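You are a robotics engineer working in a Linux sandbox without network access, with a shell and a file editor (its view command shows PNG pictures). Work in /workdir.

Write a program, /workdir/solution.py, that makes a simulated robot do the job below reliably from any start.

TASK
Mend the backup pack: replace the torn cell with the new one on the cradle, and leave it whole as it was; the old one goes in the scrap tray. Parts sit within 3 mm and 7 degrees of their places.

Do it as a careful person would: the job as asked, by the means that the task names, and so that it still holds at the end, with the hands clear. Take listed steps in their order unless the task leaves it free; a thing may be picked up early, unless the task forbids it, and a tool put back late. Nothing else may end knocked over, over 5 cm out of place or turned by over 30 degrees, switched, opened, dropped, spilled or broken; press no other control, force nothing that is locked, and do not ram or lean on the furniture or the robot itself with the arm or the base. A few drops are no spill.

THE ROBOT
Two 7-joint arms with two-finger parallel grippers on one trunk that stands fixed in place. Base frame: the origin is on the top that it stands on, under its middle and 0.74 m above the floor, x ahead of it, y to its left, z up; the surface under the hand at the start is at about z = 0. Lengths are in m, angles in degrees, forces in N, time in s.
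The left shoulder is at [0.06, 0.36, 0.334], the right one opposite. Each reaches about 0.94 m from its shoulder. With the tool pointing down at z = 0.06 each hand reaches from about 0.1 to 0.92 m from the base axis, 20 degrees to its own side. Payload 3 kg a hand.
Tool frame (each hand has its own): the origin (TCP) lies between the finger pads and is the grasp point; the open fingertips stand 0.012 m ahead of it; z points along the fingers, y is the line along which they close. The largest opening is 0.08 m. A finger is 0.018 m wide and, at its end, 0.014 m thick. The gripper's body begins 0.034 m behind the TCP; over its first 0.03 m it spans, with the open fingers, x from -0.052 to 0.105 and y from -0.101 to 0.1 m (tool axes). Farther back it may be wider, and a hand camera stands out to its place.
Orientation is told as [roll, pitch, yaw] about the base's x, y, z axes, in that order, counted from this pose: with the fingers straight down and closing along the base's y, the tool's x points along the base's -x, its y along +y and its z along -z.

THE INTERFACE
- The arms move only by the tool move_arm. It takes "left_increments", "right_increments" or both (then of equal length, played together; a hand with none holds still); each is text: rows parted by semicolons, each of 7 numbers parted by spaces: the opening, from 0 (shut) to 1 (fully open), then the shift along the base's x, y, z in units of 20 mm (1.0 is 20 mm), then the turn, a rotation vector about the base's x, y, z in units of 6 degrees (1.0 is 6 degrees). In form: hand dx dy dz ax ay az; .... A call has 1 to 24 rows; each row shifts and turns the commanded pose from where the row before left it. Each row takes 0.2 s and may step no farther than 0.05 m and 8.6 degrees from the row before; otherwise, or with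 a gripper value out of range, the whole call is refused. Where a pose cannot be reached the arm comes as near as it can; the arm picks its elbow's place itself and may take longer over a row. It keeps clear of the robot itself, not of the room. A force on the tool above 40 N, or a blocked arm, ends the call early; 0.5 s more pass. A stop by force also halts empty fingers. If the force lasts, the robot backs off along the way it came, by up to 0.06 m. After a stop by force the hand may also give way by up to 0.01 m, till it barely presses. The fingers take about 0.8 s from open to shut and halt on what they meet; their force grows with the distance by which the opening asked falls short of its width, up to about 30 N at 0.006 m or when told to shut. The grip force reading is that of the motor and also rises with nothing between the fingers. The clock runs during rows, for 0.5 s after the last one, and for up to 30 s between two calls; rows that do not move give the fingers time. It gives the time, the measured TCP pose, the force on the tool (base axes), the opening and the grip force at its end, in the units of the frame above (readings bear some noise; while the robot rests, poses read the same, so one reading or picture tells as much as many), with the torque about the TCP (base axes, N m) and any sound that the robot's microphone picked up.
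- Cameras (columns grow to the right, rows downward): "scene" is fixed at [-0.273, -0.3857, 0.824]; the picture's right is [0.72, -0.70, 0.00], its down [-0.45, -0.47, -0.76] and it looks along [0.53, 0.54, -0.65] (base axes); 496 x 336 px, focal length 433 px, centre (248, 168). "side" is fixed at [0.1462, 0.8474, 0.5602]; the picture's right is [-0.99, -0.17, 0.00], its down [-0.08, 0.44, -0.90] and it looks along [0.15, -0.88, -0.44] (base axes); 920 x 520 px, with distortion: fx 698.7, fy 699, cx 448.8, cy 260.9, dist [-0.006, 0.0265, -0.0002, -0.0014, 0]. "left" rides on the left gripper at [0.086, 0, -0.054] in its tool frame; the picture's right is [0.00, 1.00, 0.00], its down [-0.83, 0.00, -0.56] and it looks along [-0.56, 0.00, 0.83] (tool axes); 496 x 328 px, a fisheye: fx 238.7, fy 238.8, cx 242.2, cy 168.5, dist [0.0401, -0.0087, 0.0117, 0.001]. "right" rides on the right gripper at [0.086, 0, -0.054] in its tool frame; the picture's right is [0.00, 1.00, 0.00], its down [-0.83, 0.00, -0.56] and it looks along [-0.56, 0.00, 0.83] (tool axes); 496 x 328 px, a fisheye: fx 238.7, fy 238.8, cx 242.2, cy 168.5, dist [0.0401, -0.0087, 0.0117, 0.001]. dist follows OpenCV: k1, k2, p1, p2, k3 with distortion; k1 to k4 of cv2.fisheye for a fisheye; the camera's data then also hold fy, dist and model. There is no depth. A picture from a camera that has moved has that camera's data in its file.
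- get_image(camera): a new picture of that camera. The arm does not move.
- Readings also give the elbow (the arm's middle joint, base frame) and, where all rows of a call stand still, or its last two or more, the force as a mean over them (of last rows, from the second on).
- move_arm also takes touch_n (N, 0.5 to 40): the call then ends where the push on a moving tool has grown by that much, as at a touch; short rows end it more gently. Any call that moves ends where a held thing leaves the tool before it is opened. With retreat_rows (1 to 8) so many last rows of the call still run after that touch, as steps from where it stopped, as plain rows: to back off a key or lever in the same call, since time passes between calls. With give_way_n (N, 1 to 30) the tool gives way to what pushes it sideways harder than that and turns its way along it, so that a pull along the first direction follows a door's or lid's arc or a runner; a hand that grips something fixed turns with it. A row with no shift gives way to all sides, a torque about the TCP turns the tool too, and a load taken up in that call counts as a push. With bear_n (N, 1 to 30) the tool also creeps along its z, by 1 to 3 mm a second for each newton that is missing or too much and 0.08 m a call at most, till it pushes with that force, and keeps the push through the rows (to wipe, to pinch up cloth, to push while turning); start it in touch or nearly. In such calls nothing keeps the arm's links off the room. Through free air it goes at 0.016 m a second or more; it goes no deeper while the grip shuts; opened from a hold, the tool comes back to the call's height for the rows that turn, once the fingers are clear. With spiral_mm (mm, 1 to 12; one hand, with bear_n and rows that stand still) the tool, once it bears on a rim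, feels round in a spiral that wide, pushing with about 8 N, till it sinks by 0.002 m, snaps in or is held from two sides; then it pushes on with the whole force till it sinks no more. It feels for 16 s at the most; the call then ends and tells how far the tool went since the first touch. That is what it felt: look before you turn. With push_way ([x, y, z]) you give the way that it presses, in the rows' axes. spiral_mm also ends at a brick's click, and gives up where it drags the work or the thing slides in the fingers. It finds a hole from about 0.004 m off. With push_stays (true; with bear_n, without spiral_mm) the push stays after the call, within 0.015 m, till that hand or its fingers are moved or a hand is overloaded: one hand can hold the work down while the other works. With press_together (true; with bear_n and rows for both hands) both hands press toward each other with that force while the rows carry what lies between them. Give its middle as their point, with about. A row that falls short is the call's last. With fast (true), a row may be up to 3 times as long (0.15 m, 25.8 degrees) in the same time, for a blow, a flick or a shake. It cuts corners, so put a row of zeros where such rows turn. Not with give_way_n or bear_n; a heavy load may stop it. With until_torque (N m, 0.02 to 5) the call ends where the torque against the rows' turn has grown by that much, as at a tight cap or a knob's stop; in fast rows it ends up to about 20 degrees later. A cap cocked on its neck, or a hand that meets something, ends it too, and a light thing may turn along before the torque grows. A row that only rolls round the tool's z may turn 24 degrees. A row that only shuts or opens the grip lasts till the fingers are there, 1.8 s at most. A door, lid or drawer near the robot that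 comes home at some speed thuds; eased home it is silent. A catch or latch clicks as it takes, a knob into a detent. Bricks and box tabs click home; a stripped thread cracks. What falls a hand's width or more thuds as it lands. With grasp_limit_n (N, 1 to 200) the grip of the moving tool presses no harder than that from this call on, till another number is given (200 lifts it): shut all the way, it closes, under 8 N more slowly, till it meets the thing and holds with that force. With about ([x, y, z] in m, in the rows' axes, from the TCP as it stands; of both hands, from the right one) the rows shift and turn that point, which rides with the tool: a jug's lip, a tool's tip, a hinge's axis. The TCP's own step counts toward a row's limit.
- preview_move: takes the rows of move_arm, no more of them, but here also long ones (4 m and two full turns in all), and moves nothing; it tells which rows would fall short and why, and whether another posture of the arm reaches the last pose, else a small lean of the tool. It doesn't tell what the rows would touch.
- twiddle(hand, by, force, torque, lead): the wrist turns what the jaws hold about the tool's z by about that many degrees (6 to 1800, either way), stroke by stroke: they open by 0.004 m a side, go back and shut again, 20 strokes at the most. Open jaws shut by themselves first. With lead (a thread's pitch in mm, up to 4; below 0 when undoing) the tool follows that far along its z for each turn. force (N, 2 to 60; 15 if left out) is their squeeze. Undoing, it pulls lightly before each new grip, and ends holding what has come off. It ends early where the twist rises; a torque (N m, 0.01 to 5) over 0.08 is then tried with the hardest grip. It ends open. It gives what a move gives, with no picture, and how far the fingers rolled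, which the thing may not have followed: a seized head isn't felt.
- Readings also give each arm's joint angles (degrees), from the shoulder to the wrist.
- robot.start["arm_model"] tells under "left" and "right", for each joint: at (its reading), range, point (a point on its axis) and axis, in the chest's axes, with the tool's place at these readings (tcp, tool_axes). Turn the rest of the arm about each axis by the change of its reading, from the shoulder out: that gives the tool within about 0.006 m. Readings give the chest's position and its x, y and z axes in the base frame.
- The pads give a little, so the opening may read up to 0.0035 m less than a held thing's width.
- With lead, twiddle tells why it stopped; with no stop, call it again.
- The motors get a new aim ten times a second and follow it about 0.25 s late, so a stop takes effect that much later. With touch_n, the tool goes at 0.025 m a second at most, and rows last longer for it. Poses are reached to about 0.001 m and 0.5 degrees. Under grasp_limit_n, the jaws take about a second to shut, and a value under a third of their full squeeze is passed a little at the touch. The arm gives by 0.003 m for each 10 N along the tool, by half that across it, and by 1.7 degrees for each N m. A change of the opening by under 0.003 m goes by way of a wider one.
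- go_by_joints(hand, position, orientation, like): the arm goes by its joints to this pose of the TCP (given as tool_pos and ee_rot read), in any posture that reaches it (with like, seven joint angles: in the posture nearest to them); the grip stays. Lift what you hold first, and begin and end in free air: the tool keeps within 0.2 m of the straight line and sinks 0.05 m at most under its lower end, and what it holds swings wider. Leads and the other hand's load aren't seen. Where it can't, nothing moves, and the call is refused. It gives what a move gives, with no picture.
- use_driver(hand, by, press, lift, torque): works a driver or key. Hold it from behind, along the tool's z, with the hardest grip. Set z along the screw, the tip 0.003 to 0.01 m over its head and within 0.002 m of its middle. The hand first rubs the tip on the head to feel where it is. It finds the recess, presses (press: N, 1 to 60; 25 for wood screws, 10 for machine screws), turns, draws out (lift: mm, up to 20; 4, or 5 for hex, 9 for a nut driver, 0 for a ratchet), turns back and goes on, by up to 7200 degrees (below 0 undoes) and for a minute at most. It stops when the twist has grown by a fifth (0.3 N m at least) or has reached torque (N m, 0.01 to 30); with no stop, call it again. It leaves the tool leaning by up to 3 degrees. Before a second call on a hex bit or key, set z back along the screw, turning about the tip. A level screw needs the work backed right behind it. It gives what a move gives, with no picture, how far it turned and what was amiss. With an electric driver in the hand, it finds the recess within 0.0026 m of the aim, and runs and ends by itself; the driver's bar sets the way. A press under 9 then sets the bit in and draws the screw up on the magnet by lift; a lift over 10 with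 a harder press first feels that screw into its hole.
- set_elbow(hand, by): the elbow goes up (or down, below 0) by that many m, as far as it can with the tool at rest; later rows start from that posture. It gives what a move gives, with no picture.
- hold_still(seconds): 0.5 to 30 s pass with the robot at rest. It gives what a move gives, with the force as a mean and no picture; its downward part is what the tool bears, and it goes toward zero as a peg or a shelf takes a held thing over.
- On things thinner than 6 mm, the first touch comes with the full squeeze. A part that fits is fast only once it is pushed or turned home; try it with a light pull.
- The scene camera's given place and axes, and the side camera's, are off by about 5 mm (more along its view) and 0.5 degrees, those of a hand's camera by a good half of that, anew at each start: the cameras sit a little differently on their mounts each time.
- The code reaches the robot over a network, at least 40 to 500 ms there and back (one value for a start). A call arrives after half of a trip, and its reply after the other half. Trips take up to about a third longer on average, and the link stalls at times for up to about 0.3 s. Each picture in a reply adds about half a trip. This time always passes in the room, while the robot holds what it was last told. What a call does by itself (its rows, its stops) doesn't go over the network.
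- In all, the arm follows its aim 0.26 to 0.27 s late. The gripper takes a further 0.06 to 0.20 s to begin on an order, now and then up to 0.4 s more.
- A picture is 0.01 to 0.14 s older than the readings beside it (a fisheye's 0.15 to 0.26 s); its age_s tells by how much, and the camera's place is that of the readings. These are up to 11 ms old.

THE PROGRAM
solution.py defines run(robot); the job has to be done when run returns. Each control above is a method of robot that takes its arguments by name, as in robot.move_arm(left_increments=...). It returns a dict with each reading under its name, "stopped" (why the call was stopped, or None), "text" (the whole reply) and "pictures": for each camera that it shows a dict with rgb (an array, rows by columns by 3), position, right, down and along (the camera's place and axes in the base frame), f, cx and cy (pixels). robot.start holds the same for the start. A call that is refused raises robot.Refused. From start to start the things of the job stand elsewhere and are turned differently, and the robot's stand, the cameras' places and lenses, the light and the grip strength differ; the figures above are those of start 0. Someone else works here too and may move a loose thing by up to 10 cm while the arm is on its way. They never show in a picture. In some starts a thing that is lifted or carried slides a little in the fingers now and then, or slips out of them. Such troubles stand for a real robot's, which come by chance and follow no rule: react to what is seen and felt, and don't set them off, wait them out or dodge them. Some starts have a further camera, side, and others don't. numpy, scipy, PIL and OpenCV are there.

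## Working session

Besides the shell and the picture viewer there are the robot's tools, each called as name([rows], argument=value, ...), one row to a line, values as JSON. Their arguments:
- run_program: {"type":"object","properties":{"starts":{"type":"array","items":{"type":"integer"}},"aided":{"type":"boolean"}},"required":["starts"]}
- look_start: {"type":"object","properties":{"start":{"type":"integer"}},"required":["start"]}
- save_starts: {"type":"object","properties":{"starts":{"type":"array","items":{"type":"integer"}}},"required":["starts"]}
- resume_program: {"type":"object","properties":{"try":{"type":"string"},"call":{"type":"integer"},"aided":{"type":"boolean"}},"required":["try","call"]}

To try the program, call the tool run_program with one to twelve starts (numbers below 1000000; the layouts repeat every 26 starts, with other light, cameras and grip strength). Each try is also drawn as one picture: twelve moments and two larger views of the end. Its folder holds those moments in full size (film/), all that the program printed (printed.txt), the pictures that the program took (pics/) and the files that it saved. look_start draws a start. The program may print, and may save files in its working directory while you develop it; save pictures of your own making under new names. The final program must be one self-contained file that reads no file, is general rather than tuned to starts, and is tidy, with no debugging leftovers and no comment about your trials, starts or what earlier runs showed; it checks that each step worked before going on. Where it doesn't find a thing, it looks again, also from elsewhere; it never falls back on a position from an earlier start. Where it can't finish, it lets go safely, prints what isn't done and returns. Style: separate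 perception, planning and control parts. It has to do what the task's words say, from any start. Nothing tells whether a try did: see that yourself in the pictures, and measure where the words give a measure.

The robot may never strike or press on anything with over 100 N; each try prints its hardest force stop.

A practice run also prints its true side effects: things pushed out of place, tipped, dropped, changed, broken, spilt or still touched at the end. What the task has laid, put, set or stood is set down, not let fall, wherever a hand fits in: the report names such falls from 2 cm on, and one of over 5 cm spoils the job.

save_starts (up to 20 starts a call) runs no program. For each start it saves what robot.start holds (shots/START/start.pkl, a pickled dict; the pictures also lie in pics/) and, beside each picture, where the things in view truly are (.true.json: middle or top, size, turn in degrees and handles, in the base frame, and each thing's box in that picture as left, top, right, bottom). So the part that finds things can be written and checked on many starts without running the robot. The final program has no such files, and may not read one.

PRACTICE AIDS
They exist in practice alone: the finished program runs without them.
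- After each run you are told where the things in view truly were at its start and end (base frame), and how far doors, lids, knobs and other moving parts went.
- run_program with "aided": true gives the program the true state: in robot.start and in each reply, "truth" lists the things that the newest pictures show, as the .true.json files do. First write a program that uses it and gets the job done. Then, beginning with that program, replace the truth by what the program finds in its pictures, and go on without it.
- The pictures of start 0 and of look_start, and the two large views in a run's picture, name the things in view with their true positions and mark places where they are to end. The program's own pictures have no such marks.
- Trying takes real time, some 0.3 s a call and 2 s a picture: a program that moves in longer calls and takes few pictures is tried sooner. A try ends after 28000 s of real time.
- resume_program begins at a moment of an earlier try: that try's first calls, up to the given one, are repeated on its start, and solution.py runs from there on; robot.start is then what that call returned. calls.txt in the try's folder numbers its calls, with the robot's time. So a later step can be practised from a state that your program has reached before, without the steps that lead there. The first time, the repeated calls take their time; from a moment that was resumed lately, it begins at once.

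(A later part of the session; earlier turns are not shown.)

run_program(starts=[244,254,256,257,258,259,260,261,262,263,264,265])

```text
start 244: the program ran to its end; ended at 526 s after 396 calls; force stops 0; side effects: none; picture: runs/037_start244/film.png
truly, at the start (base frame, m): cell middle [0.311, 0.22, 0.017], turned -110.0 degrees; pack lid middle [0.348, -0.03, 0.049], turned -90.0 degrees; scrap top [0.303, -0.25, 0.004], turned -90.0 degrees; pack leaflet middle [0.547, -0.04, 0.133], turned -92.0 degrees; scrap tray middle [0.303, -0.25, 0.013], turned -90.0 degrees; thumb nut middle [0.483, -0.49, 0.007], turned -90.0 degrees; module cell middle [0.303, -0.488, 0.037], turned 51.0 degrees; lower holder middle [0.408, -0.525, 0.043], turned -90.0 degrees; module cell middle [0.263, -0.488, 0.037], turned -90.0 degrees; module cell middle [0.303, -0.526, 0.037], turned -43.0 degrees; thumb nut middle [0.483, -0.555, 0.007], turned -90.0 degrees; cradle middle [0.311, 0.221, 0.008], turned -110.0 degrees; module cell middle [0.263, -0.526, 0.037], turned 4.0 degrees
truly, at the end (base frame, m): cell middle [0.348, 0.018, 0.017], turned -90.0 degrees; cell middle [0.348, -0.014, 0.017], turned -90.0 degrees; cell middle [0.347, -0.046, 0.017], turned -90.0 degrees; cell middle [0.348, -0.077, 0.017], turned -90.0 degrees; cell clip middle [0.326, -0.03, 0.032], turned -90.0 degrees; pack lid middle [0.348, -0.03, 0.049], turned -90.0 degrees; torn cell middle [0.301, -0.251, 0.013], turned -90.0 degrees; scrap top [0.303, -0.25, 0.004], turned -90.0 degrees; pack leaflet middle [0.547, -0.04, 0.133], turned -92.0 degrees; scrap tray middle [0.303, -0.25, 0.013], turned -90.0 degrees; cradle middle [0.311, 0.22, 0.008], turned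 -111.0 degrees
The new cell is in, the pack is closed and the torn cell lies in the scrap tray.

start 254: the program ran to its end; ended at 491 s after 383 calls; force stops 0; side effects: none; picture: runs/037_start254/film.png
truly, at the start (base frame, m): cell middle [0.223, 0.236, 0.017], turned -88.0 degrees; pack lid middle [0.298, 0.07, 0.049], turned -90.0 degrees; scrap top [0.253, -0.15, 0.004], turned -90.0 degrees; pack leaflet middle [0.504, 0.166, 0.133], turned -84.0 degrees
truly, at the end (base frame, m): cell middle [0.298, 0.053, 0.017], turned -90.0 degrees; pack lid middle [0.298, 0.07, 0.049], turned -90.0 degrees; torn cell middle [0.268, -0.135, 0.013], turned -60.0 degrees; scrap top [0.253, -0.15, 0.004], turned -90.0 degrees; pack leaflet middle [0.504, 0.166, 0.133], turned -84.0 degrees; cradle middle [0.223, 0.236, 0.008], turned -88.0 degrees; scrap tray middle [0.253, -0.15, 0.013], turned -90.0 degrees
The new cell is in, the pack is closed and the torn cell lies in the scrap tray.

start 256: the program ran to its end; ended at 608 s after 436 calls; force stops 0; side effects: none; picture: runs/037_start256/film.png
truly, at the start (base frame, m): cell middle [0.207, 0.262, 0.017], turned -54.0 degrees; pack lid middle [0.348, 0.07, 0.049], turned -90.0 degrees; scrap top [0.303, -0.15, 0.004], turned -90.0 degrees; pack leaflet middle [0.567, 0.156, 0.133], turned -96.0 degrees; suction cup middle [0.288, 0.633, 0.018], turned -90.0 degrees; gland nut middle [0.23, 0.633, 0.015], turned -90.0 degrees; cradle middle [0.207, 0.263, 0.008], turned -54.0 degrees
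truly, at the end (base frame, m): cell middle [0.347, 0.054, 0.017], turned -90.0 degrees; pack lid middle [0.348, 0.07, 0.049], turned -90.0 degrees; torn cell middle [0.317, -0.151, 0.013], turned -134.0 degrees; scrap top [0.303, -0.15, 0.004], turned -90.0 degrees; pack leaflet middle [0.567, 0.156, 0.133], turned -96.0 degrees; scrap tray middle [0.303, -0.15, 0.013], turned -90.0 degrees; cradle middle [0.207, 0.263, 0.008], turned -53.0 degrees
The new cell is in, the pack is closed and the torn cell lies in the scrap tray.

start 257: the program ran to its end; ended at 520 s after 397 calls; force stops 0; side effects: none; picture: runs/037_start257/film.png
truly, at the start (base frame, m): cell middle [0.211, 0.077, 0.017], turned -104.0 degrees; pack lid middle [0.348, -0.03, 0.049], turned -90.0 degrees; scrap top [0.303, -0.25, 0.004], turned -90.0 degrees; pack leaflet middle [0.552, -0.127, 0.133], turned -89.0 degrees; thumb nut middle [0.483, -0.49, 0.007], turned -90.0 degrees; lower holder middle [0.408, -0.525, 0.043], turned -90.0 degrees; module cell middle [0.303, -0.488, 0.037], turned 51.0 degrees; scrap tray middle [0.303, -0.25, 0.013], turned -90.0 degrees; thumb nut middle [0.483, -0.555, 0.007], turned -90.0 degrees; module cell middle [0.303, -0.526, 0.037], turned -43.0 degrees; module cell middle [0.263, -0.488, 0.037], turned -90.0 degrees; module cell middle [0.303, -0.564, 0.037], turned 145.0 degrees; module cell middle [0.263, -0.526, 0.037], turned 4.0 degrees; cell caddy middle [0.283, -0.545, 0.01], turned -90.0 degrees; module cell middle [0.263, -0.564, 0.037], turned -168.0 degrees; module cell middle [0.303, -0.602, 0.037], turned -121.0 degrees
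truly, at the end (base frame, m): cell middle [0.348, 0.018, 0.017], turned -90.0 degrees; cell middle [0.348, -0.015, 0.017], turned -90.0 degrees; cell middle [0.347, -0.046, 0.017], turned -90.0 degrees; cell middle [0.347, -0.077, 0.017], turned -90.0 degrees; cell clip middle [0.326, -0.03, 0.032], turned -90.0 degrees; protection board middle [0.348, -0.03, 0.05], turned -90.0 degrees; pack lid middle [0.348, -0.03, 0.049], turned -90.0 degrees; torn cell middle [0.302, -0.251, 0.013], turned -89.0 degrees; scrap top [0.303, -0.25, 0.004], turned -90.0 degrees; pack leaflet middle [0.552, -0.127, 0.133], turned -89.0 degrees; cradle middle [0.211, 0.078, 0.008], turned -105.0 degrees; scrap tray middle [0.303, -0.25, 0.013], turned -90.0 degrees
The new cell is in, the pack is closed and the torn cell lies in the scrap tray.

start 258: the program ran to its end; ended at 484 s after 388 calls; force stops 0; side effects: none; picture: runs/037_start258/film.png
truly, at the start (base frame, m): cell middle [0.207, 0.173, 0.017], turned -96.0 degrees; pack lid middle [0.348, 0.07, 0.049], turned -90.0 degrees; scrap top [0.303, -0.15, 0.004], turned -90.0 degrees; pack leaflet middle [0.576, 0.049, 0.133], turned -106.0 degrees; scrap tray middle [0.303, -0.15, 0.013], turned -90.0 degrees; thumb nut middle [0.483, -0.39, 0.007], turned -90.0 degrees; lower holder middle [0.408, -0.425, 0.043], turned -90.0 degrees; thumb nut middle [0.483, -0.455, 0.007], turned -90.0 degrees
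truly, at the end (base frame, m): cell middle [0.347, 0.054, 0.017], turned -90.0 degrees; pack lid middle [0.348, 0.07, 0.049], turned -90.0 degrees; torn cell middle [0.319, -0.149, 0.013], turned -106.0 degrees; scrap top [0.303, -0.15, 0.004], turned -90.0 degrees; pack leaflet middle [0.576, 0.049, 0.133], turned -106.0 degrees; cradle middle [0.207, 0.173, 0.008], turned -96.0 degrees; scrap tray middle [0.303, -0.15, 0.013], turned -90.0 degrees
Trying again: the board slipped out of the fingers.
The new cell is in, the pack is closed and the torn cell lies in the scrap tray.

start 259: the program ran to its end; ended at 695 s after 470 calls; force stops 0; side effects: none; picture: runs/037_start259/film.png
truly, at the start (base frame, m): cell middle [0.266, 0.364, 0.017], turned -59.0 degrees; pack lid middle [0.298, 0.12, 0.049], turned -90.0 degrees; scrap top [0.253, -0.1, 0.004], turned -90.0 degrees; pack leaflet middle [0.51, 0.245, 0.133], turned -86.0 degrees; scrap tray middle [0.253, -0.1, 0.013], turned -90.0 degrees; cradle middle [0.265, 0.365, 0.008], turned -59.0 degrees; thumb nut middle [0.433, -0.34, 0.007], turned -90.0 degrees
truly, at the end (base frame, m): cell middle [0.298, 0.104, 0.017], turned -89.0 degrees; pack lid middle [0.298, 0.12, 0.049], turned -90.0 degrees; torn cell middle [0.266, -0.101, 0.013], turned -120.0 degrees; scrap top [0.253, -0.1, 0.004], turned -90.0 degrees; pack leaflet middle [0.51, 0.245, 0.133], turned -86.0 degrees; scrap tray middle [0.253, -0.1, 0.013], turned -90.0 degrees; cradle middle [0.266, 0.365, 0.008], turned -59.0 degrees
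Trying again: the lid slipped out of the fingers.
Trying again: the lid slipped out of the fingers.
The new cell is in, the pack is closed and the torn cell lies in the scrap tray.

start 260: the program ran to its end; ended at 568 s after 391 calls; force stops 0; side effects: none; picture: runs/037_start260/film.png
truly, at the start (base frame, m): cell middle [0.157, 0.165, 0.017], turned -99.0 degrees; pack lid middle [0.298, 0.02, 0.049], turned -90.0 degrees; scrap top [0.253, -0.2, 0.004], turned -90.0 degrees; pack leaflet middle [0.537, 0.116, 0.133], turned -97.0 degrees; scrap tray middle [0.253, -0.2, 0.013], turned -90.0 degrees
truly, at the end (base frame, m): cell middle [0.298, 0.068, 0.017], turned -90.0 degrees; cell middle [0.299, 0.035, 0.017], turned -90.0 degrees; cell middle [0.298, 0.004, 0.017], turned -90.0 degrees; cell middle [0.299, -0.028, 0.017], turned -90.0 degrees; cell clip middle [0.276, 0.02, 0.032], turned -90.0 degrees; cell clip middle [0.32, 0.02, 0.032], turned -90.0 degrees; protection board middle [0.298, 0.02, 0.05], turned -90.0 degrees; pack lid middle [0.298, 0.02, 0.049], turned -90.0 degrees; torn cell middle [0.254, -0.203, 0.013], turned -90.0 degrees; scrap top [0.253, -0.2, 0.004], turned -90.0 degrees; pack leaflet middle [0.537, 0.116, 0.133], turned -97.0 degrees; cradle middle [0.158, 0.165, 0.008], turned -99.0 degrees; scrap tray middle [0.253, -0.2, 0.013], turned -90.0 degrees
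The new cell is in, the pack is closed and the torn cell lies in the scrap tray.

start 261: the program ran to its end; ended at 652 s after 394 calls; force stops 0; side effects: none; picture: runs/037_start261/film.png
truly, at the start (base frame, m): cell middle [0.287, 0.207, 0.017], turned -106.0 degrees; pack lid middle [0.348, -0.03, 0.049], turned -90.0 degrees; scrap top [0.303, -0.25, 0.004], turned -90.0 degrees; pack leaflet middle [0.54, -0.053, 0.133], turned -90.0 degrees; scrap tray middle [0.303, -0.25, 0.013], turned -90.0 degrees; thumb nut middle [0.483, -0.49, 0.007], turned -90.0 degrees; module cell middle [0.303, -0.488, 0.037], turned 51.0 degrees; lower holder middle [0.408, -0.525, 0.043], turned -90.0 degrees; thumb nut middle [0.483, -0.555, 0.007], turned -90.0 degrees; cradle middle [0.288, 0.208, 0.008], turned -106.0 degrees; module cell middle [0.303, -0.526, 0.037], turned -43.0 degrees; module cell middle [0.263, -0.488, 0.037], turned -90.0 degrees
truly, at the end (base frame, m): cell middle [0.348, 0.018, 0.017], turned -90.0 degrees; cell middle [0.349, -0.015, 0.017], turned -90.0 degrees; cell middle [0.347, -0.046, 0.017], turned -90.0 degrees; cell middle [0.348, -0.078, 0.017], turned -90.0 degrees; cell clip middle [0.37, -0.03, 0.032], turned -90.0 degrees; protection board middle [0.348, -0.03, 0.05], turned -90.0 degrees; pack lid middle [0.348, -0.03, 0.049], turned -90.0 degrees; torn cell middle [0.302, -0.25, 0.013], turned -90.0 degrees; scrap top [0.303, -0.25, 0.004], turned -90.0 degrees; pack leaflet middle [0.54, -0.053, 0.133], turned -90.0 degrees; scrap tray middle [0.303, -0.25, 0.013], turned -90.0 degrees; cradle middle [0.288, 0.208, 0.008], turned -106.0 degrees
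The new cell is in, the pack is closed and the torn cell lies in the scrap tray.

start 262: the program ran to its end; ended at 659 s after 416 calls; force stops 0; side effects: none; picture: runs/037_start262/film.png
truly, at the start (base frame, m): cell middle [0.113, 0.163, 0.017], turned -117.0 degrees; pack lid middle [0.298, 0.02, 0.049], turned -90.0 degrees; scrap top [0.253, -0.2, 0.004], turned -90.0 degrees; pack leaflet middle [0.513, 0.118, 0.133], turned -98.0 degrees; scrap tray middle [0.253, -0.2, 0.013], turned -90.0 degrees
truly, at the end (base frame, m): cell middle [0.298, 0.068, 0.017], turned -90.0 degrees; cell middle [0.298, 0.035, 0.017], turned -90.0 degrees; cell middle [0.297, 0.004, 0.017], turned -90.0 degrees; cell middle [0.297, -0.028, 0.017], turned -90.0 degrees; cell clip middle [0.276, 0.02, 0.032], turned -90.0 degrees; cell clip middle [0.32, 0.02, 0.032], turned -90.0 degrees; protection board middle [0.298, 0.02, 0.05], turned -90.0 degrees; pack lid middle [0.298, 0.02, 0.049], turned -90.0 degrees; torn cell middle [0.251, -0.202, 0.013], turned -90.0 degrees; scrap top [0.253, -0.2, 0.004], turned -90.0 degrees; pack leaflet middle [0.513, 0.118, 0.133], turned -98.0 degrees; scrap tray middle [0.253, -0.2, 0.013], turned -90.0 degrees; cradle middle [0.112, 0.161, 0.008], turned -118.0 degrees
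The new cell is in, the pack is closed and the torn cell lies in the scrap tray.

start 263: the program ran to its end; ended at 574 s after 401 calls; force stops 0; side effects: none; picture: runs/037_start263/film.png
truly, at the start (base frame, m): cell middle [0.334, 0.197, 0.017], turned -71.0 degrees; pack lid middle [0.298, -0.03, 0.049], turned -90.0 degrees; scrap top [0.253, -0.25, 0.004], turned -90.0 degrees; pack leaflet middle [0.49, -0.12, 0.133], turned -90.0 degrees; cradle middle [0.334, 0.198, 0.008], turned -71.0 degrees; thumb nut middle [0.433, -0.49, 0.007], turned -90.0 degrees; thumb nut middle [0.433, -0.555, 0.007], turned -90.0 degrees
truly, at the end (base frame, m): cell middle [0.298, 0.018, 0.017], turned -90.0 degrees; cell middle [0.298, -0.015, 0.017], turned -90.0 degrees; cell middle [0.297, -0.047, 0.017], turned -90.0 degrees; cell middle [0.298, -0.078, 0.017], turned -90.0 degrees; cell clip middle [0.32, -0.03, 0.032], turned -90.0 degrees; protection board middle [0.298, -0.03, 0.05], turned -90.0 degrees; pack lid middle [0.298, -0.03, 0.049], turned -90.0 degrees; torn cell middle [0.25, -0.25, 0.013], turned -89.0 degrees; scrap top [0.253, -0.25, 0.004], turned -90.0 degrees; pack leaflet middle [0.49, -0.12, 0.133], turned -90.0 degrees; scrap tray middle [0.253, -0.25, 0.013], turned -90.0 degrees; cradle middle [0.334, 0.198, 0.008], turned -71.0 degrees
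The new cell is in, the pack is closed and the torn cell lies in the scrap tray.

start 264: the program ran to its end; ended at 521 s after 395 calls; force stops 0; side effects: none; picture: runs/037_start264/film.png
truly, at the start (base frame, m): cell middle [0.166, 0.173, 0.017], turned -87.0 degrees; pack lid middle [0.298, -0.03, 0.049], turned -90.0 degrees; scrap top [0.253, -0.25, 0.004], turned -90.0 degrees; pack leaflet middle [0.542, -0.021, 0.133], turned -90.0 degrees; thumb nut middle [0.433, -0.49, 0.007], turned -90.0 degrees; thumb nut middle [0.433, -0.555, 0.007], turned -90.0 degrees; scrap tray middle [0.253, -0.25, 0.013], turned -90.0 degrees; lower holder middle [0.358, -0.525, 0.043], turned -90.0 degrees; module cell middle [0.253, -0.488, 0.037], turned 51.0 degrees
truly, at the end (base frame, m): cell middle [0.298, 0.018, 0.017], turned -90.0 degrees; cell middle [0.298, -0.015, 0.017], turned -90.0 degrees; cell middle [0.298, -0.047, 0.017], turned -90.0 degrees; cell middle [0.299, -0.077, 0.017], turned -90.0 degrees; cell clip middle [0.32, -0.03, 0.032], turned -90.0 degrees; protection board middle [0.298, -0.03, 0.05], turned -90.0 degrees; pack lid middle [0.298, -0.03, 0.049], turned -90.0 degrees; torn cell middle [0.252, -0.25, 0.013], turned -90.0 degrees; scrap top [0.253, -0.25, 0.004], turned -90.0 degrees; pack leaflet middle [0.542, -0.021, 0.133], turned -90.0 degrees; scrap tray middle [0.253, -0.25, 0.013], turned -90.0 degrees; cradle middle [0.166, 0.173, 0.008], turned -88.0 degrees
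The new cell is in, the pack is closed and the torn cell lies in the scrap tray.

start 265: the program ran to its end; ended at 629 s after 469 calls; force stops 0; side effects: none; picture: runs/037_start265/film.png
truly, at the start (base frame, m): cell middle [0.138, 0.226, 0.017], turned -58.0 degrees; pack lid middle [0.298, 0.02, 0.049], turned -90.0 degrees; scrap top [0.253, -0.2, 0.004], turned -90.0 degrees; pack leaflet middle [0.523, -0.044, 0.133], turned -106.0 degrees; scrap tray middle [0.253, -0.2, 0.013], turned -90.0 degrees; thumb nut middle [0.433, -0.44, 0.007], turned -90.0 degrees; module cell middle [0.253, -0.438, 0.037], turned 51.0 degrees
truly, at the end (base frame, m): cell middle [0.298, 0.068, 0.017], turned -90.0 degrees; cell middle [0.299, 0.035, 0.017], turned -90.0 degrees; cell middle [0.297, 0.004, 0.017], turned -90.0 degrees; cell middle [0.299, -0.028, 0.017], turned -90.0 degrees; cell clip middle [0.32, 0.02, 0.032], turned -90.0 degrees; protection board middle [0.298, 0.02, 0.05], turned -90.0 degrees; pack lid middle [0.298, 0.02, 0.049], turned -90.0 degrees; torn cell middle [0.253, -0.2, 0.013], turned -90.0 degrees; scrap top [0.253, -0.2, 0.004], turned -90.0 degrees; pack leaflet middle [0.523, -0.044, 0.133], turned -106.0 degrees; scrap tray middle [0.253, -0.2, 0.013], turned -90.0 degrees; cradle middle [0.138, 0.226, 0.008], turned -58.0 degrees
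Trying again: the lid slipped out of the fingers.
The new cell is in, the pack is closed and the torn cell lies in the scrap tray.
```

View /workdir/runs/037_start259/film.png

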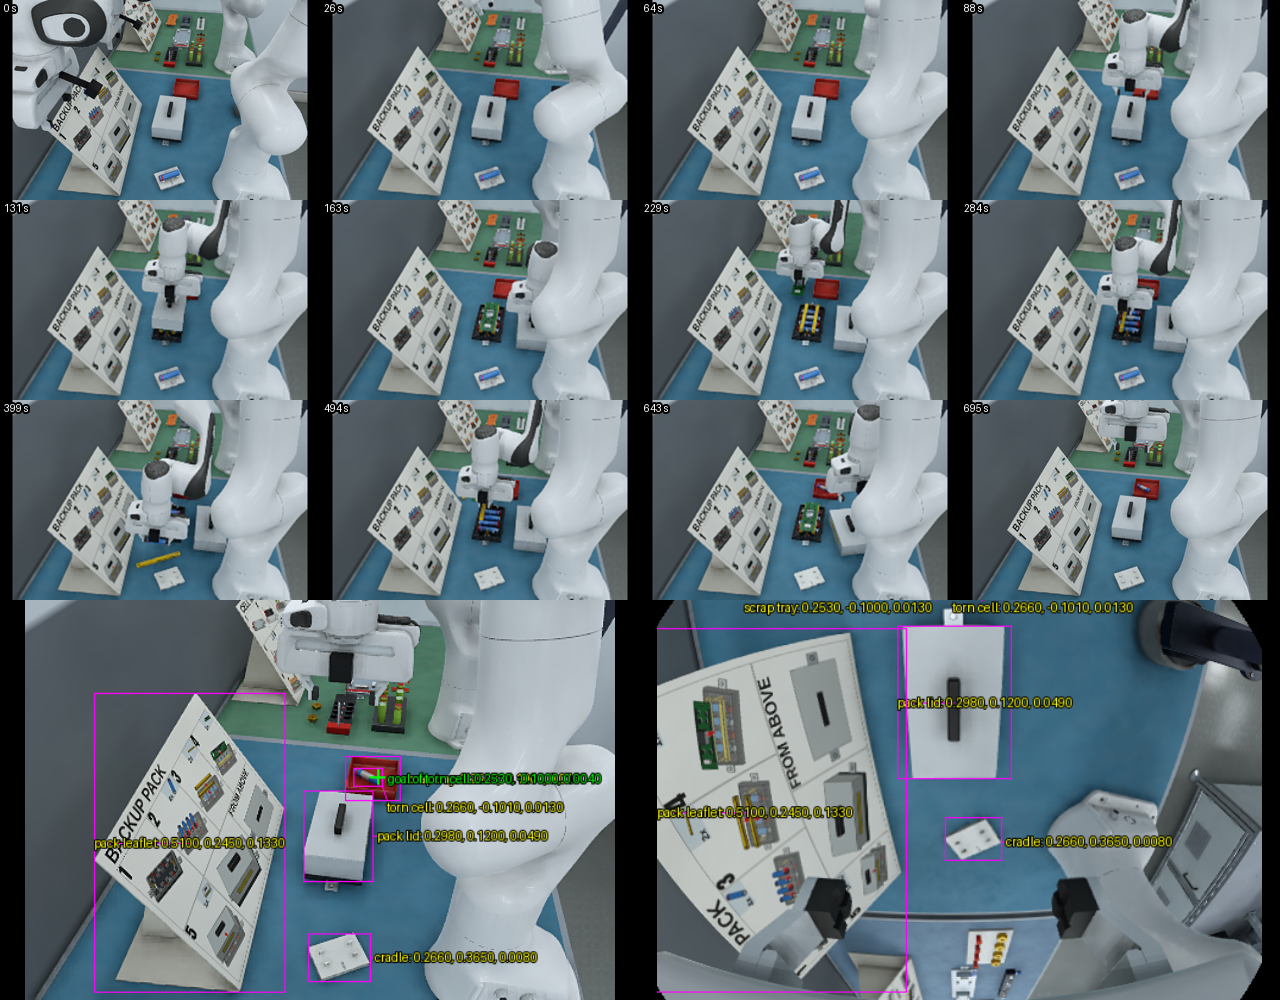

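View /workdir/runs/037_start265/film.png

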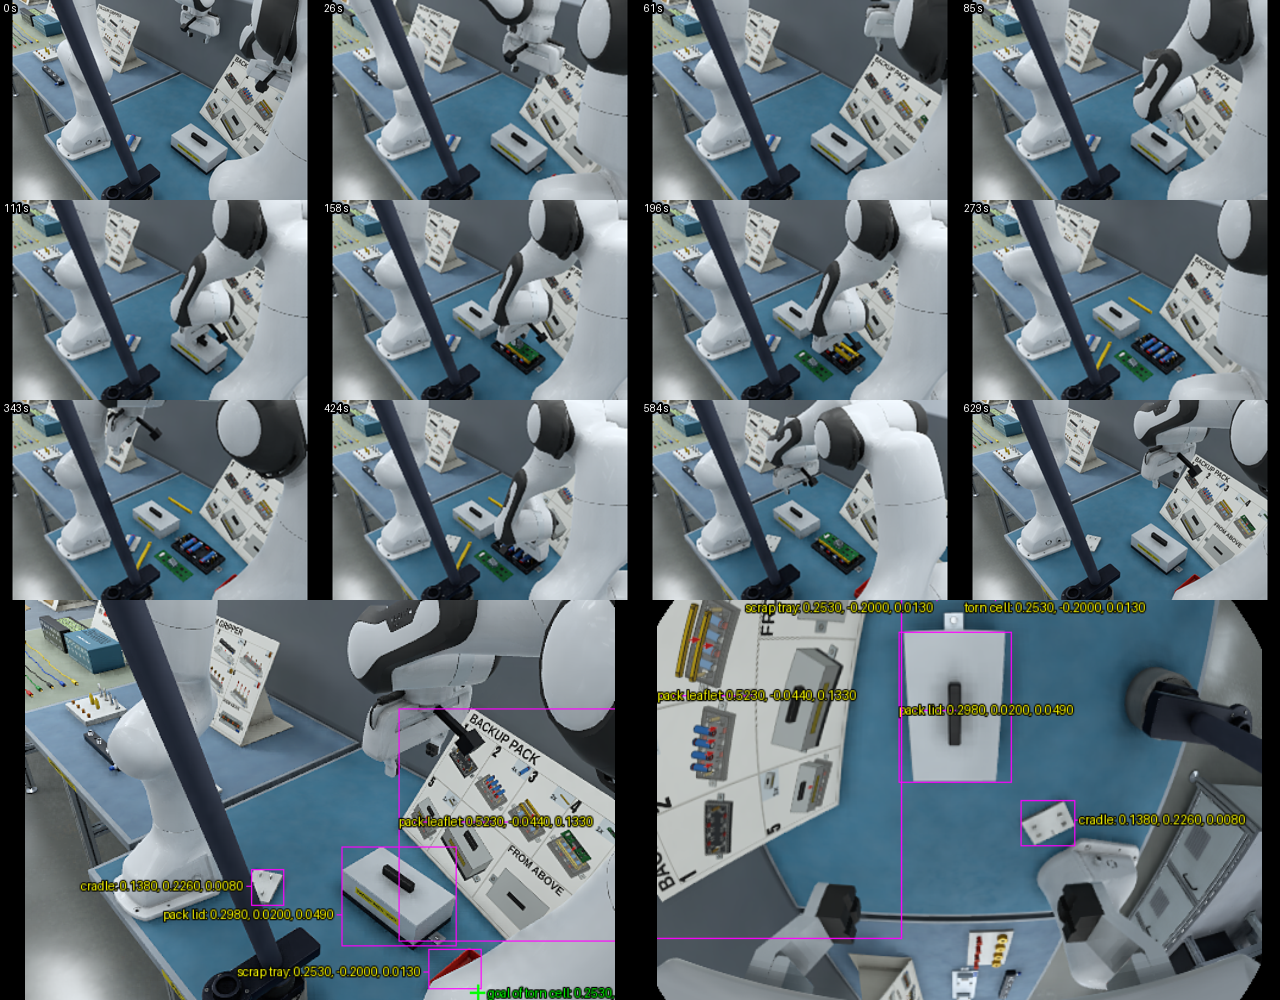

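```bash
cd /workdir; cat fp.py; head -5 runs/037_start265/calls.txt; for d in runs/037_*; do echo -n "$d "; grep -oE "snap|pop|thud" $d/calls.txt | tr '\n' ' '; echo; done
```

```text
# fp.py RUN : list the program's pictures with camera places
import sys,glob,json,os,numpy as np
for f in sorted(glob.glob(f'runs/{sys.argv[1]}/pics/*.json'))[4:]:
    d=json.load(open(f)); print(os.path.basename(f)[:5],(np.array(d['position'])*1000).round().astype(int).tolist(),end='; ')
1 1.6 s move_arm
2 3.5 s move_arm
3 4.3 s move_arm
4 6.6 s go_by_joints
5 9.0 s go_by_joints
runs/037_start244 
runs/037_start254 
runs/037_start256 
runs/037_start257 
runs/037_start258 
runs/037_start259 
runs/037_start260 
runs/037_start261 
runs/037_start262 
runs/037_start263 
runs/037_start264 
runs/037_start265 
```

run_program(starts=[266,267,268,269,270,271,272,273,274,275,276,277])

```text
start 266: the program ran to its end; ended at 662 s after 489 calls; force stops 0; side effects: none; picture: runs/038_start266/film.png
truly, at the start (base frame, m): cell middle [0.105, 0.186, 0.017], turned -69.0 degrees; pack lid middle [0.298, 0.02, 0.049], turned -90.0 degrees; scrap top [0.253, -0.2, 0.004], turned -90.0 degrees; pack leaflet middle [0.509, -0.033, 0.133], turned -89.0 degrees
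truly, at the end (base frame, m): cell middle [0.298, 0.068, 0.017], turned -90.0 degrees; cell middle [0.298, 0.037, 0.017], turned -90.0 degrees; cell middle [0.299, 0.003, 0.017], turned -90.0 degrees; cell middle [0.298, -0.028, 0.017], turned -90.0 degrees; cell clip middle [0.276, 0.02, 0.032], turned -90.0 degrees; protection board middle [0.298, 0.02, 0.05], turned -90.0 degrees; pack lid middle [0.298, 0.02, 0.049], turned -90.0 degrees; torn cell middle [0.251, -0.202, 0.013], turned -90.0 degrees; scrap top [0.253, -0.2, 0.004], turned -90.0 degrees; pack leaflet middle [0.509, -0.033, 0.133], turned -89.0 degrees; scrap tray middle [0.253, -0.2, 0.013], turned -90.0 degrees; cradle middle [0.105, 0.187, 0.008], turned -69.0 degrees
The new cell is in, the pack is closed and the torn cell lies in the scrap tray.

start 267: the program ran to its end; ended at 600 s after 390 calls; force stops 0; side effects: none; picture: runs/038_start267/film.png
truly, at the start (base frame, m): cell middle [0.17, 0.187, 0.017], turned -67.0 degrees; pack lid middle [0.348, 0.07, 0.049], turned -90.0 degrees; scrap top [0.303, -0.15, 0.004], turned -90.0 degrees; pack leaflet middle [0.568, 0.107, 0.133], turned -99.0 degrees; thumb nut middle [0.483, -0.39, 0.007], turned -90.0 degrees; scrap tray middle [0.303, -0.15, 0.013], turned -90.0 degrees
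truly, at the end (base frame, m): cell middle [0.347, 0.053, 0.017], turned -90.0 degrees; pack lid middle [0.348, 0.07, 0.049], turned -90.0 degrees; torn cell middle [0.316, -0.15, 0.013], turned -134.0 degrees; scrap top [0.303, -0.15, 0.004], turned -90.0 degrees; pack leaflet middle [0.568, 0.107, 0.133], turned -99.0 degrees; cradle middle [0.171, 0.186, 0.008], turned -68.0 degrees; scrap tray middle [0.303, -0.15, 0.013], turned -90.0 degrees
The new cell is in, the pack is closed and the torn cell lies in the scrap tray.

start 268: the program ran to its end; ended at 600 s after 429 calls; force stops 0; side effects: none; picture: runs/038_start268/film.png
truly, at the start (base frame, m): cell middle [0.197, 0.249, 0.017], turned -106.0 degrees; pack lid middle [0.348, 0.02, 0.049], turned -90.0 degrees; scrap top [0.303, -0.2, 0.004], turned -90.0 degrees; pack leaflet middle [0.521, -0.007, 0.133], turned -89.0 degrees; thumb nut middle [0.483, -0.44, 0.007], turned -90.0 degrees; cradle middle [0.197, 0.25, 0.008], turned -106.0 degrees; thumb nut middle [0.483, -0.505, 0.007], turned -90.0 degrees; lower holder middle [0.408, -0.475, 0.043], turned -90.0 degrees
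truly, at the end (base frame, m): cell middle [0.348, 0.004, 0.017], turned -90.0 degrees; pack lid middle [0.348, 0.02, 0.049], turned -90.0 degrees; torn cell middle [0.318, -0.202, 0.013], turned -90.0 degrees; scrap top [0.303, -0.2, 0.004], turned -90.0 degrees; pack leaflet middle [0.521, -0.007, 0.133], turned -89.0 degrees; scrap tray middle [0.303, -0.2, 0.013], turned -90.0 degrees; cradle middle [0.197, 0.25, 0.008], turned -106.0 degrees
Trying again: the near clip slipped out of the fingers.
The new cell is in, the pack is closed and the torn cell lies in the scrap tray.

start 269: the program ran to its end; ended at 549 s after 440 calls; force stops 0; side effects: none; picture: runs/038_start269/film.png
truly, at the start (base frame, m): cell middle [0.164, 0.233, 0.017], turned -67.0 degrees; pack lid middle [0.298, 0.07, 0.049], turned -90.0 degrees; scrap top [0.253, -0.15, 0.004], turned -90.0 degrees; pack leaflet middle [0.538, -0.051, 0.133], turned -102.0 degrees; thumb nut middle [0.433, -0.39, 0.007], turned -90.0 degrees; thumb nut middle [0.433, -0.455, 0.007], turned -90.0 degrees; scrap tray middle [0.253, -0.15, 0.013], turned -90.0 degrees
truly, at the end (base frame, m): cell middle [0.298, 0.053, 0.017], turned -90.0 degrees; pack lid middle [0.298, 0.07, 0.049], turned -90.0 degrees; torn cell middle [0.265, -0.138, 0.013], turned -59.0 degrees; scrap top [0.253, -0.15, 0.004], turned -90.0 degrees; pack leaflet middle [0.538, -0.051, 0.133], turned -102.0 degrees; cradle middle [0.164, 0.234, 0.008], turned -67.0 degrees; scrap tray middle [0.253, -0.15, 0.013], turned -90.0 degrees
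Trying again: the lid slipped out of the fingers.
The new cell is in, the pack is closed and the torn cell lies in the scrap tray.

start 270: the program ran to its end; ended at 550 s after 385 calls; force stops 0; side effects: none; picture: runs/038_start270/film.png
truly, at the start (base frame, m): cell middle [0.311, 0.22, 0.017], turned -110.0 degrees; pack lid middle [0.348, -0.03, 0.049], turned -90.0 degrees; scrap top [0.303, -0.25, 0.004], turned -90.0 degrees; pack leaflet middle [0.547, -0.041, 0.133], turned -92.0 degrees; cradle middle [0.311, 0.221, 0.008], turned -110.0 degrees; scrap tray middle [0.303, -0.25, 0.013], turned -90.0 degrees; thumb nut middle [0.483, -0.49, 0.007], turned -90.0 degrees; module cell middle [0.303, -0.488, 0.037], turned 51.0 degrees; module cell middle [0.263, -0.488, 0.037], turned -90.0 degrees; lower holder middle [0.408, -0.525, 0.043], turned -90.0 degrees; module cell middle [0.303, -0.526, 0.037], turned -43.0 degrees
truly, at the end (base frame, m): cell middle [0.348, 0.018, 0.017], turned -90.0 degrees; cell middle [0.349, -0.014, 0.017], turned -90.0 degrees; cell middle [0.347, -0.046, 0.017], turned -90.0 degrees; cell middle [0.348, -0.077, 0.017], turned -90.0 degrees; cell clip middle [0.326, -0.03, 0.032], turned -90.0 degrees; pack lid middle [0.348, -0.03, 0.049], turned -90.0 degrees; torn cell middle [0.303, -0.251, 0.013], turned -90.0 degrees; scrap top [0.303, -0.25, 0.004], turned -90.0 degrees; pack leaflet middle [0.547, -0.041, 0.133], turned -92.0 degrees; scrap tray middle [0.303, -0.25, 0.013], turned -90.0 degrees; cradle middle [0.311, 0.221, 0.008], turned -110.0 degrees
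The new cell is in, the pack is closed and the torn cell lies in the scrap tray.

start 271: the program ran to its end; ended at 615 s after 413 calls; force stops 0; side effects: none; picture: runs/038_start271/film.png
truly, at the start (base frame, m): cell middle [0.135, 0.129, 0.017], turned -88.0 degrees; pack lid middle [0.248, 0.02, 0.049], turned -90.0 degrees; scrap top [0.203, -0.2, 0.004], turned -90.0 degrees; pack leaflet middle [0.468, 0.106, 0.133], turned -99.0 degrees; thumb nut middle [0.383, -0.44, 0.007], turned -90.0 degrees; scrap tray middle [0.203, -0.2, 0.013], turned -90.0 degrees; thumb nut middle [0.383, -0.505, 0.007], turned -90.0 degrees
truly, at the end (base frame, m): cell middle [0.248, 0.068, 0.017], turned -90.0 degrees; cell middle [0.249, 0.036, 0.017], turned -90.0 degrees; cell middle [0.249, -0.027, 0.017], turned -90.0 degrees; cell clip middle [0.226, 0.02, 0.032], turned -90.0 degrees; cell clip middle [0.27, 0.02, 0.032], turned -90.0 degrees; protection board middle [0.248, 0.02, 0.05], turned -90.0 degrees; pack lid middle [0.248, 0.02, 0.049], turned -90.0 degrees; torn cell middle [0.202, -0.199, 0.013], turned -90.0 degrees; scrap top [0.203, -0.2, 0.004], turned -90.0 degrees; pack leaflet middle [0.468, 0.106, 0.133], turned -99.0 degrees; cradle middle [0.135, 0.129, 0.008], turned -88.0 degrees; scrap tray middle [0.203, -0.2, 0.013], turned -90.0 degrees
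The new cell is in, the pack is closed and the torn cell lies in the scrap tray.

start 272: the program ran to its end; ended at 512 s after 401 calls; force stops 0; side effects: none; picture: runs/038_start272/film.png
truly, at the start (base frame, m): cell middle [0.32, 0.207, 0.017], turned -80.0 degrees; pack lid middle [0.348, -0.03, 0.049], turned -90.0 degrees; scrap top [0.303, -0.25, 0.004], turned -90.0 degrees; pack leaflet middle [0.623, -0.092, 0.133], turned -92.0 degrees; thumb nut middle [0.483, -0.49, 0.007], turned -90.0 degrees; cradle middle [0.32, 0.208, 0.008], turned -80.0 degrees; thumb nut middle [0.483, -0.555, 0.007], turned -90.0 degrees; lower holder middle [0.408, -0.525, 0.043], turned -90.0 degrees; scrap tray middle [0.303, -0.25, 0.013], turned -90.0 degrees; module cell middle [0.303, -0.488, 0.037], turned 51.0 degrees
truly, at the end (base frame, m): cell middle [0.348, 0.018, 0.017], turned -90.0 degrees; cell middle [0.349, -0.014, 0.017], turned -91.0 degrees; cell middle [0.347, -0.047, 0.017], turned -90.0 degrees; cell middle [0.348, -0.078, 0.017], turned -90.0 degrees; cell clip middle [0.326, -0.03, 0.032], turned -90.0 degrees; cell clip middle [0.37, -0.03, 0.032], turned -90.0 degrees; protection board middle [0.348, -0.03, 0.05], turned -90.0 degrees; pack lid middle [0.348, -0.03, 0.049], turned -90.0 degrees; torn cell middle [0.302, -0.252, 0.013], turned -90.0 degrees; scrap top [0.303, -0.25, 0.004], turned -90.0 degrees; pack leaflet middle [0.623, -0.092, 0.133], turned -92.0 degrees; scrap tray middle [0.303, -0.25, 0.013], turned -90.0 degrees; cradle middle [0.32, 0.207, 0.008], turned -80.0 degrees
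The new cell is in, the pack is closed and the torn cell lies in the scrap tray.

start 273: the program ran to its end; ended at 575 s after 411 calls; force stops 0; side effects: none; picture: runs/038_start273/film.png
truly, at the start (base frame, m): cell middle [0.216, 0.172, 0.017], turned -82.0 degrees; pack lid middle [0.348, -0.03, 0.049], turned -90.0 degrees; scrap top [0.303, -0.25, 0.004], turned -90.0 degrees; pack leaflet middle [0.615, 0.073, 0.133], turned -91.0 degrees; thumb nut middle [0.483, -0.49, 0.007], turned -90.0 degrees; thumb nut middle [0.483, -0.555, 0.007], turned -90.0 degrees; lower holder middle [0.408, -0.525, 0.043], turned -90.0 degrees; scrap tray middle [0.303, -0.25, 0.013], turned -90.0 degrees; module cell middle [0.303, -0.488, 0.037], turned 51.0 degrees
truly, at the end (base frame, m): cell middle [0.348, 0.018, 0.017], turned -90.0 degrees; cell middle [0.349, -0.013, 0.017], turned -90.0 degrees; cell middle [0.347, -0.046, 0.017], turned -90.0 degrees; cell middle [0.349, -0.077, 0.017], turned -90.0 degrees; cell clip middle [0.326, -0.03, 0.032], turned -90.0 degrees; protection board middle [0.348, -0.03, 0.05], turned -90.0 degrees; pack lid middle [0.348, -0.03, 0.049], turned -90.0 degrees; torn cell middle [0.303, -0.252, 0.013], turned -89.0 degrees; scrap top [0.303, -0.25, 0.004], turned -90.0 degrees; pack leaflet middle [0.615, 0.073, 0.133], turned -91.0 degrees; scrap tray middle [0.303, -0.25, 0.013], turned -90.0 degrees; cradle middle [0.216, 0.172, 0.008], turned -82.0 degrees
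The new cell is in, the pack is closed and the torn cell lies in the scrap tray.

start 274: the program ran to its end; ended at 568 s after 407 calls; force stops 0; side effects: none; picture: runs/038_start274/film.png
truly, at the start (base frame, m): cell middle [0.279, 0.281, 0.017], turned -106.0 degrees; pack lid middle [0.298, 0.02, 0.049], turned -90.0 degrees; scrap top [0.253, -0.2, 0.004], turned -90.0 degrees; pack leaflet middle [0.512, -0.047, 0.133], turned -77.0 degrees; thumb nut middle [0.433, -0.44, 0.007], turned -90.0 degrees; scrap tray middle [0.253, -0.2, 0.013], turned -90.0 degrees; cradle middle [0.28, 0.282, 0.008], turned -106.0 degrees
truly, at the end (base frame, m): cell middle [0.298, 0.068, 0.017], turned -90.0 degrees; cell middle [0.298, 0.036, 0.017], turned -90.0 degrees; cell middle [0.297, 0.004, 0.017], turned -90.0 degrees; cell middle [0.299, -0.028, 0.017], turned -90.0 degrees; cell clip middle [0.276, 0.02, 0.032], turned -90.0 degrees; protection board middle [0.298, 0.02, 0.05], turned -90.0 degrees; pack lid middle [0.298, 0.02, 0.049], turned -90.0 degrees; torn cell middle [0.25, -0.2, 0.013], turned -90.0 degrees; scrap top [0.253, -0.2, 0.004], turned -90.0 degrees; pack leaflet middle [0.512, -0.047, 0.133], turned -77.0 degrees; scrap tray middle [0.253, -0.2, 0.013], turned -90.0 degrees; cradle middle [0.279, 0.28, 0.008], turned -106.0 degrees
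The new cell is in, the pack is closed and the torn cell lies in the scrap tray.

start 275: the program ran to its end; ended at 539 s after 400 calls; force stops 0; side effects: none; picture: runs/038_start275/film.png
truly, at the start (base frame, m): cell middle [0.376, 0.222, 0.017], turned -63.0 degrees; pack lid middle [0.348, -0.03, 0.049], turned -90.0 degrees; scrap top [0.303, -0.25, 0.004], turned -90.0 degrees; pack leaflet middle [0.536, -0.141, 0.133], turned -89.0 degrees; scrap tray middle [0.303, -0.25, 0.013], turned -90.0 degrees; cradle middle [0.376, 0.223, 0.008], turned -63.0 degrees; thumb nut middle [0.483, -0.49, 0.007], turned -90.0 degrees
truly, at the end (base frame, m): cell middle [0.348, 0.018, 0.017], turned -90.0 degrees; cell middle [0.347, -0.014, 0.017], turned -90.0 degrees; cell middle [0.347, -0.046, 0.017], turned -90.0 degrees; cell middle [0.349, -0.077, 0.017], turned -90.0 degrees; cell clip middle [0.326, -0.03, 0.032], turned -90.0 degrees; protection board middle [0.348, -0.03, 0.05], turned -90.0 degrees; pack lid middle [0.348, -0.03, 0.049], turned -90.0 degrees; torn cell middle [0.304, -0.25, 0.013], turned -90.0 degrees; scrap top [0.303, -0.25, 0.004], turned -90.0 degrees; pack leaflet middle [0.536, -0.141, 0.133], turned -89.0 degrees; scrap tray middle [0.303, -0.25, 0.013], turned -90.0 degrees; cradle middle [0.377, 0.222, 0.008], turned -63.0 degrees
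The new cell is in, the pack is closed and the torn cell lies in the scrap tray.

start 276: the program ran to its end; ended at 535 s after 426 calls; force stops 0; side effects: none; picture: runs/038_start276/film.png
truly, at the start (base frame, m): cell middle [0.173, 0.21, 0.017], turned -78.0 degrees; pack lid middle [0.348, 0.02, 0.049], turned -90.0 degrees; scrap top [0.303, -0.2, 0.004], turned -90.0 degrees; pack leaflet middle [0.536, -0.056, 0.133], turned -90.0 degrees; thumb nut middle [0.483, -0.44, 0.007], turned -90.0 degrees; scrap tray middle [0.303, -0.2, 0.013], turned -90.0 degrees; thumb nut middle [0.483, -0.505, 0.007], turned -90.0 degrees; lower holder middle [0.408, -0.475, 0.043], turned -90.0 degrees
truly, at the end (base frame, m): cell middle [0.347, 0.004, 0.017], turned -90.0 degrees; pack lid middle [0.348, 0.02, 0.049], turned -90.0 degrees; torn cell middle [0.315, -0.194, 0.013], turned -74.0 degrees; scrap top [0.303, -0.2, 0.004], turned -90.0 degrees; pack leaflet middle [0.536, -0.056, 0.133], turned -90.0 degrees; scrap tray middle [0.303, -0.2, 0.013], turned -90.0 degrees; cradle middle [0.172, 0.21, 0.008], turned -78.0 degrees
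The new cell is in, the pack is closed and the torn cell lies in the scrap tray.

start 277: the program ran to its end; ended at 967 s after 550 calls; force stops 0; side effects: none; picture: runs/038_start277/film.png
truly, at the start (base frame, m): cell middle [0.095, 0.12, 0.017], turned -112.0 degrees; pack lid middle [0.248, -0.03, 0.049], turned -90.0 degrees; scrap top [0.203, -0.25, 0.004], turned -90.0 degrees; pack leaflet middle [0.438, 0.058, 0.133], turned -94.0 degrees; thumb nut middle [0.383, -0.49, 0.007], turned -90.0 degrees; thumb nut middle [0.383, -0.555, 0.007], turned -90.0 degrees; lower holder middle [0.308, -0.525, 0.043], turned -90.0 degrees
truly, at the end (base frame, m): cell middle [0.247, -0.045, 0.017], turned -90.0 degrees; cell clip middle [0.27, -0.03, 0.032], turned -90.0 degrees; protection board middle [0.248, -0.03, 0.05], turned -90.0 degrees; pack lid middle [0.248, -0.03, 0.049], turned -90.0 degrees; torn cell middle [0.202, -0.25, 0.013], turned 165.0 degrees; scrap top [0.203, -0.25, 0.004], turned -90.0 degrees; pack leaflet middle [0.438, 0.058, 0.133], turned -94.0 degrees; cradle middle [0.095, 0.121, 0.008], turned -112.0 degrees; scrap tray middle [0.203, -0.25, 0.013], turned -90.0 degrees
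Trying again: the new cell slipped out of the fingers.
Trying again: the board slipped out of the fingers.
The new cell is in, the pack is closed and the torn cell lies in the scrap tray.
```

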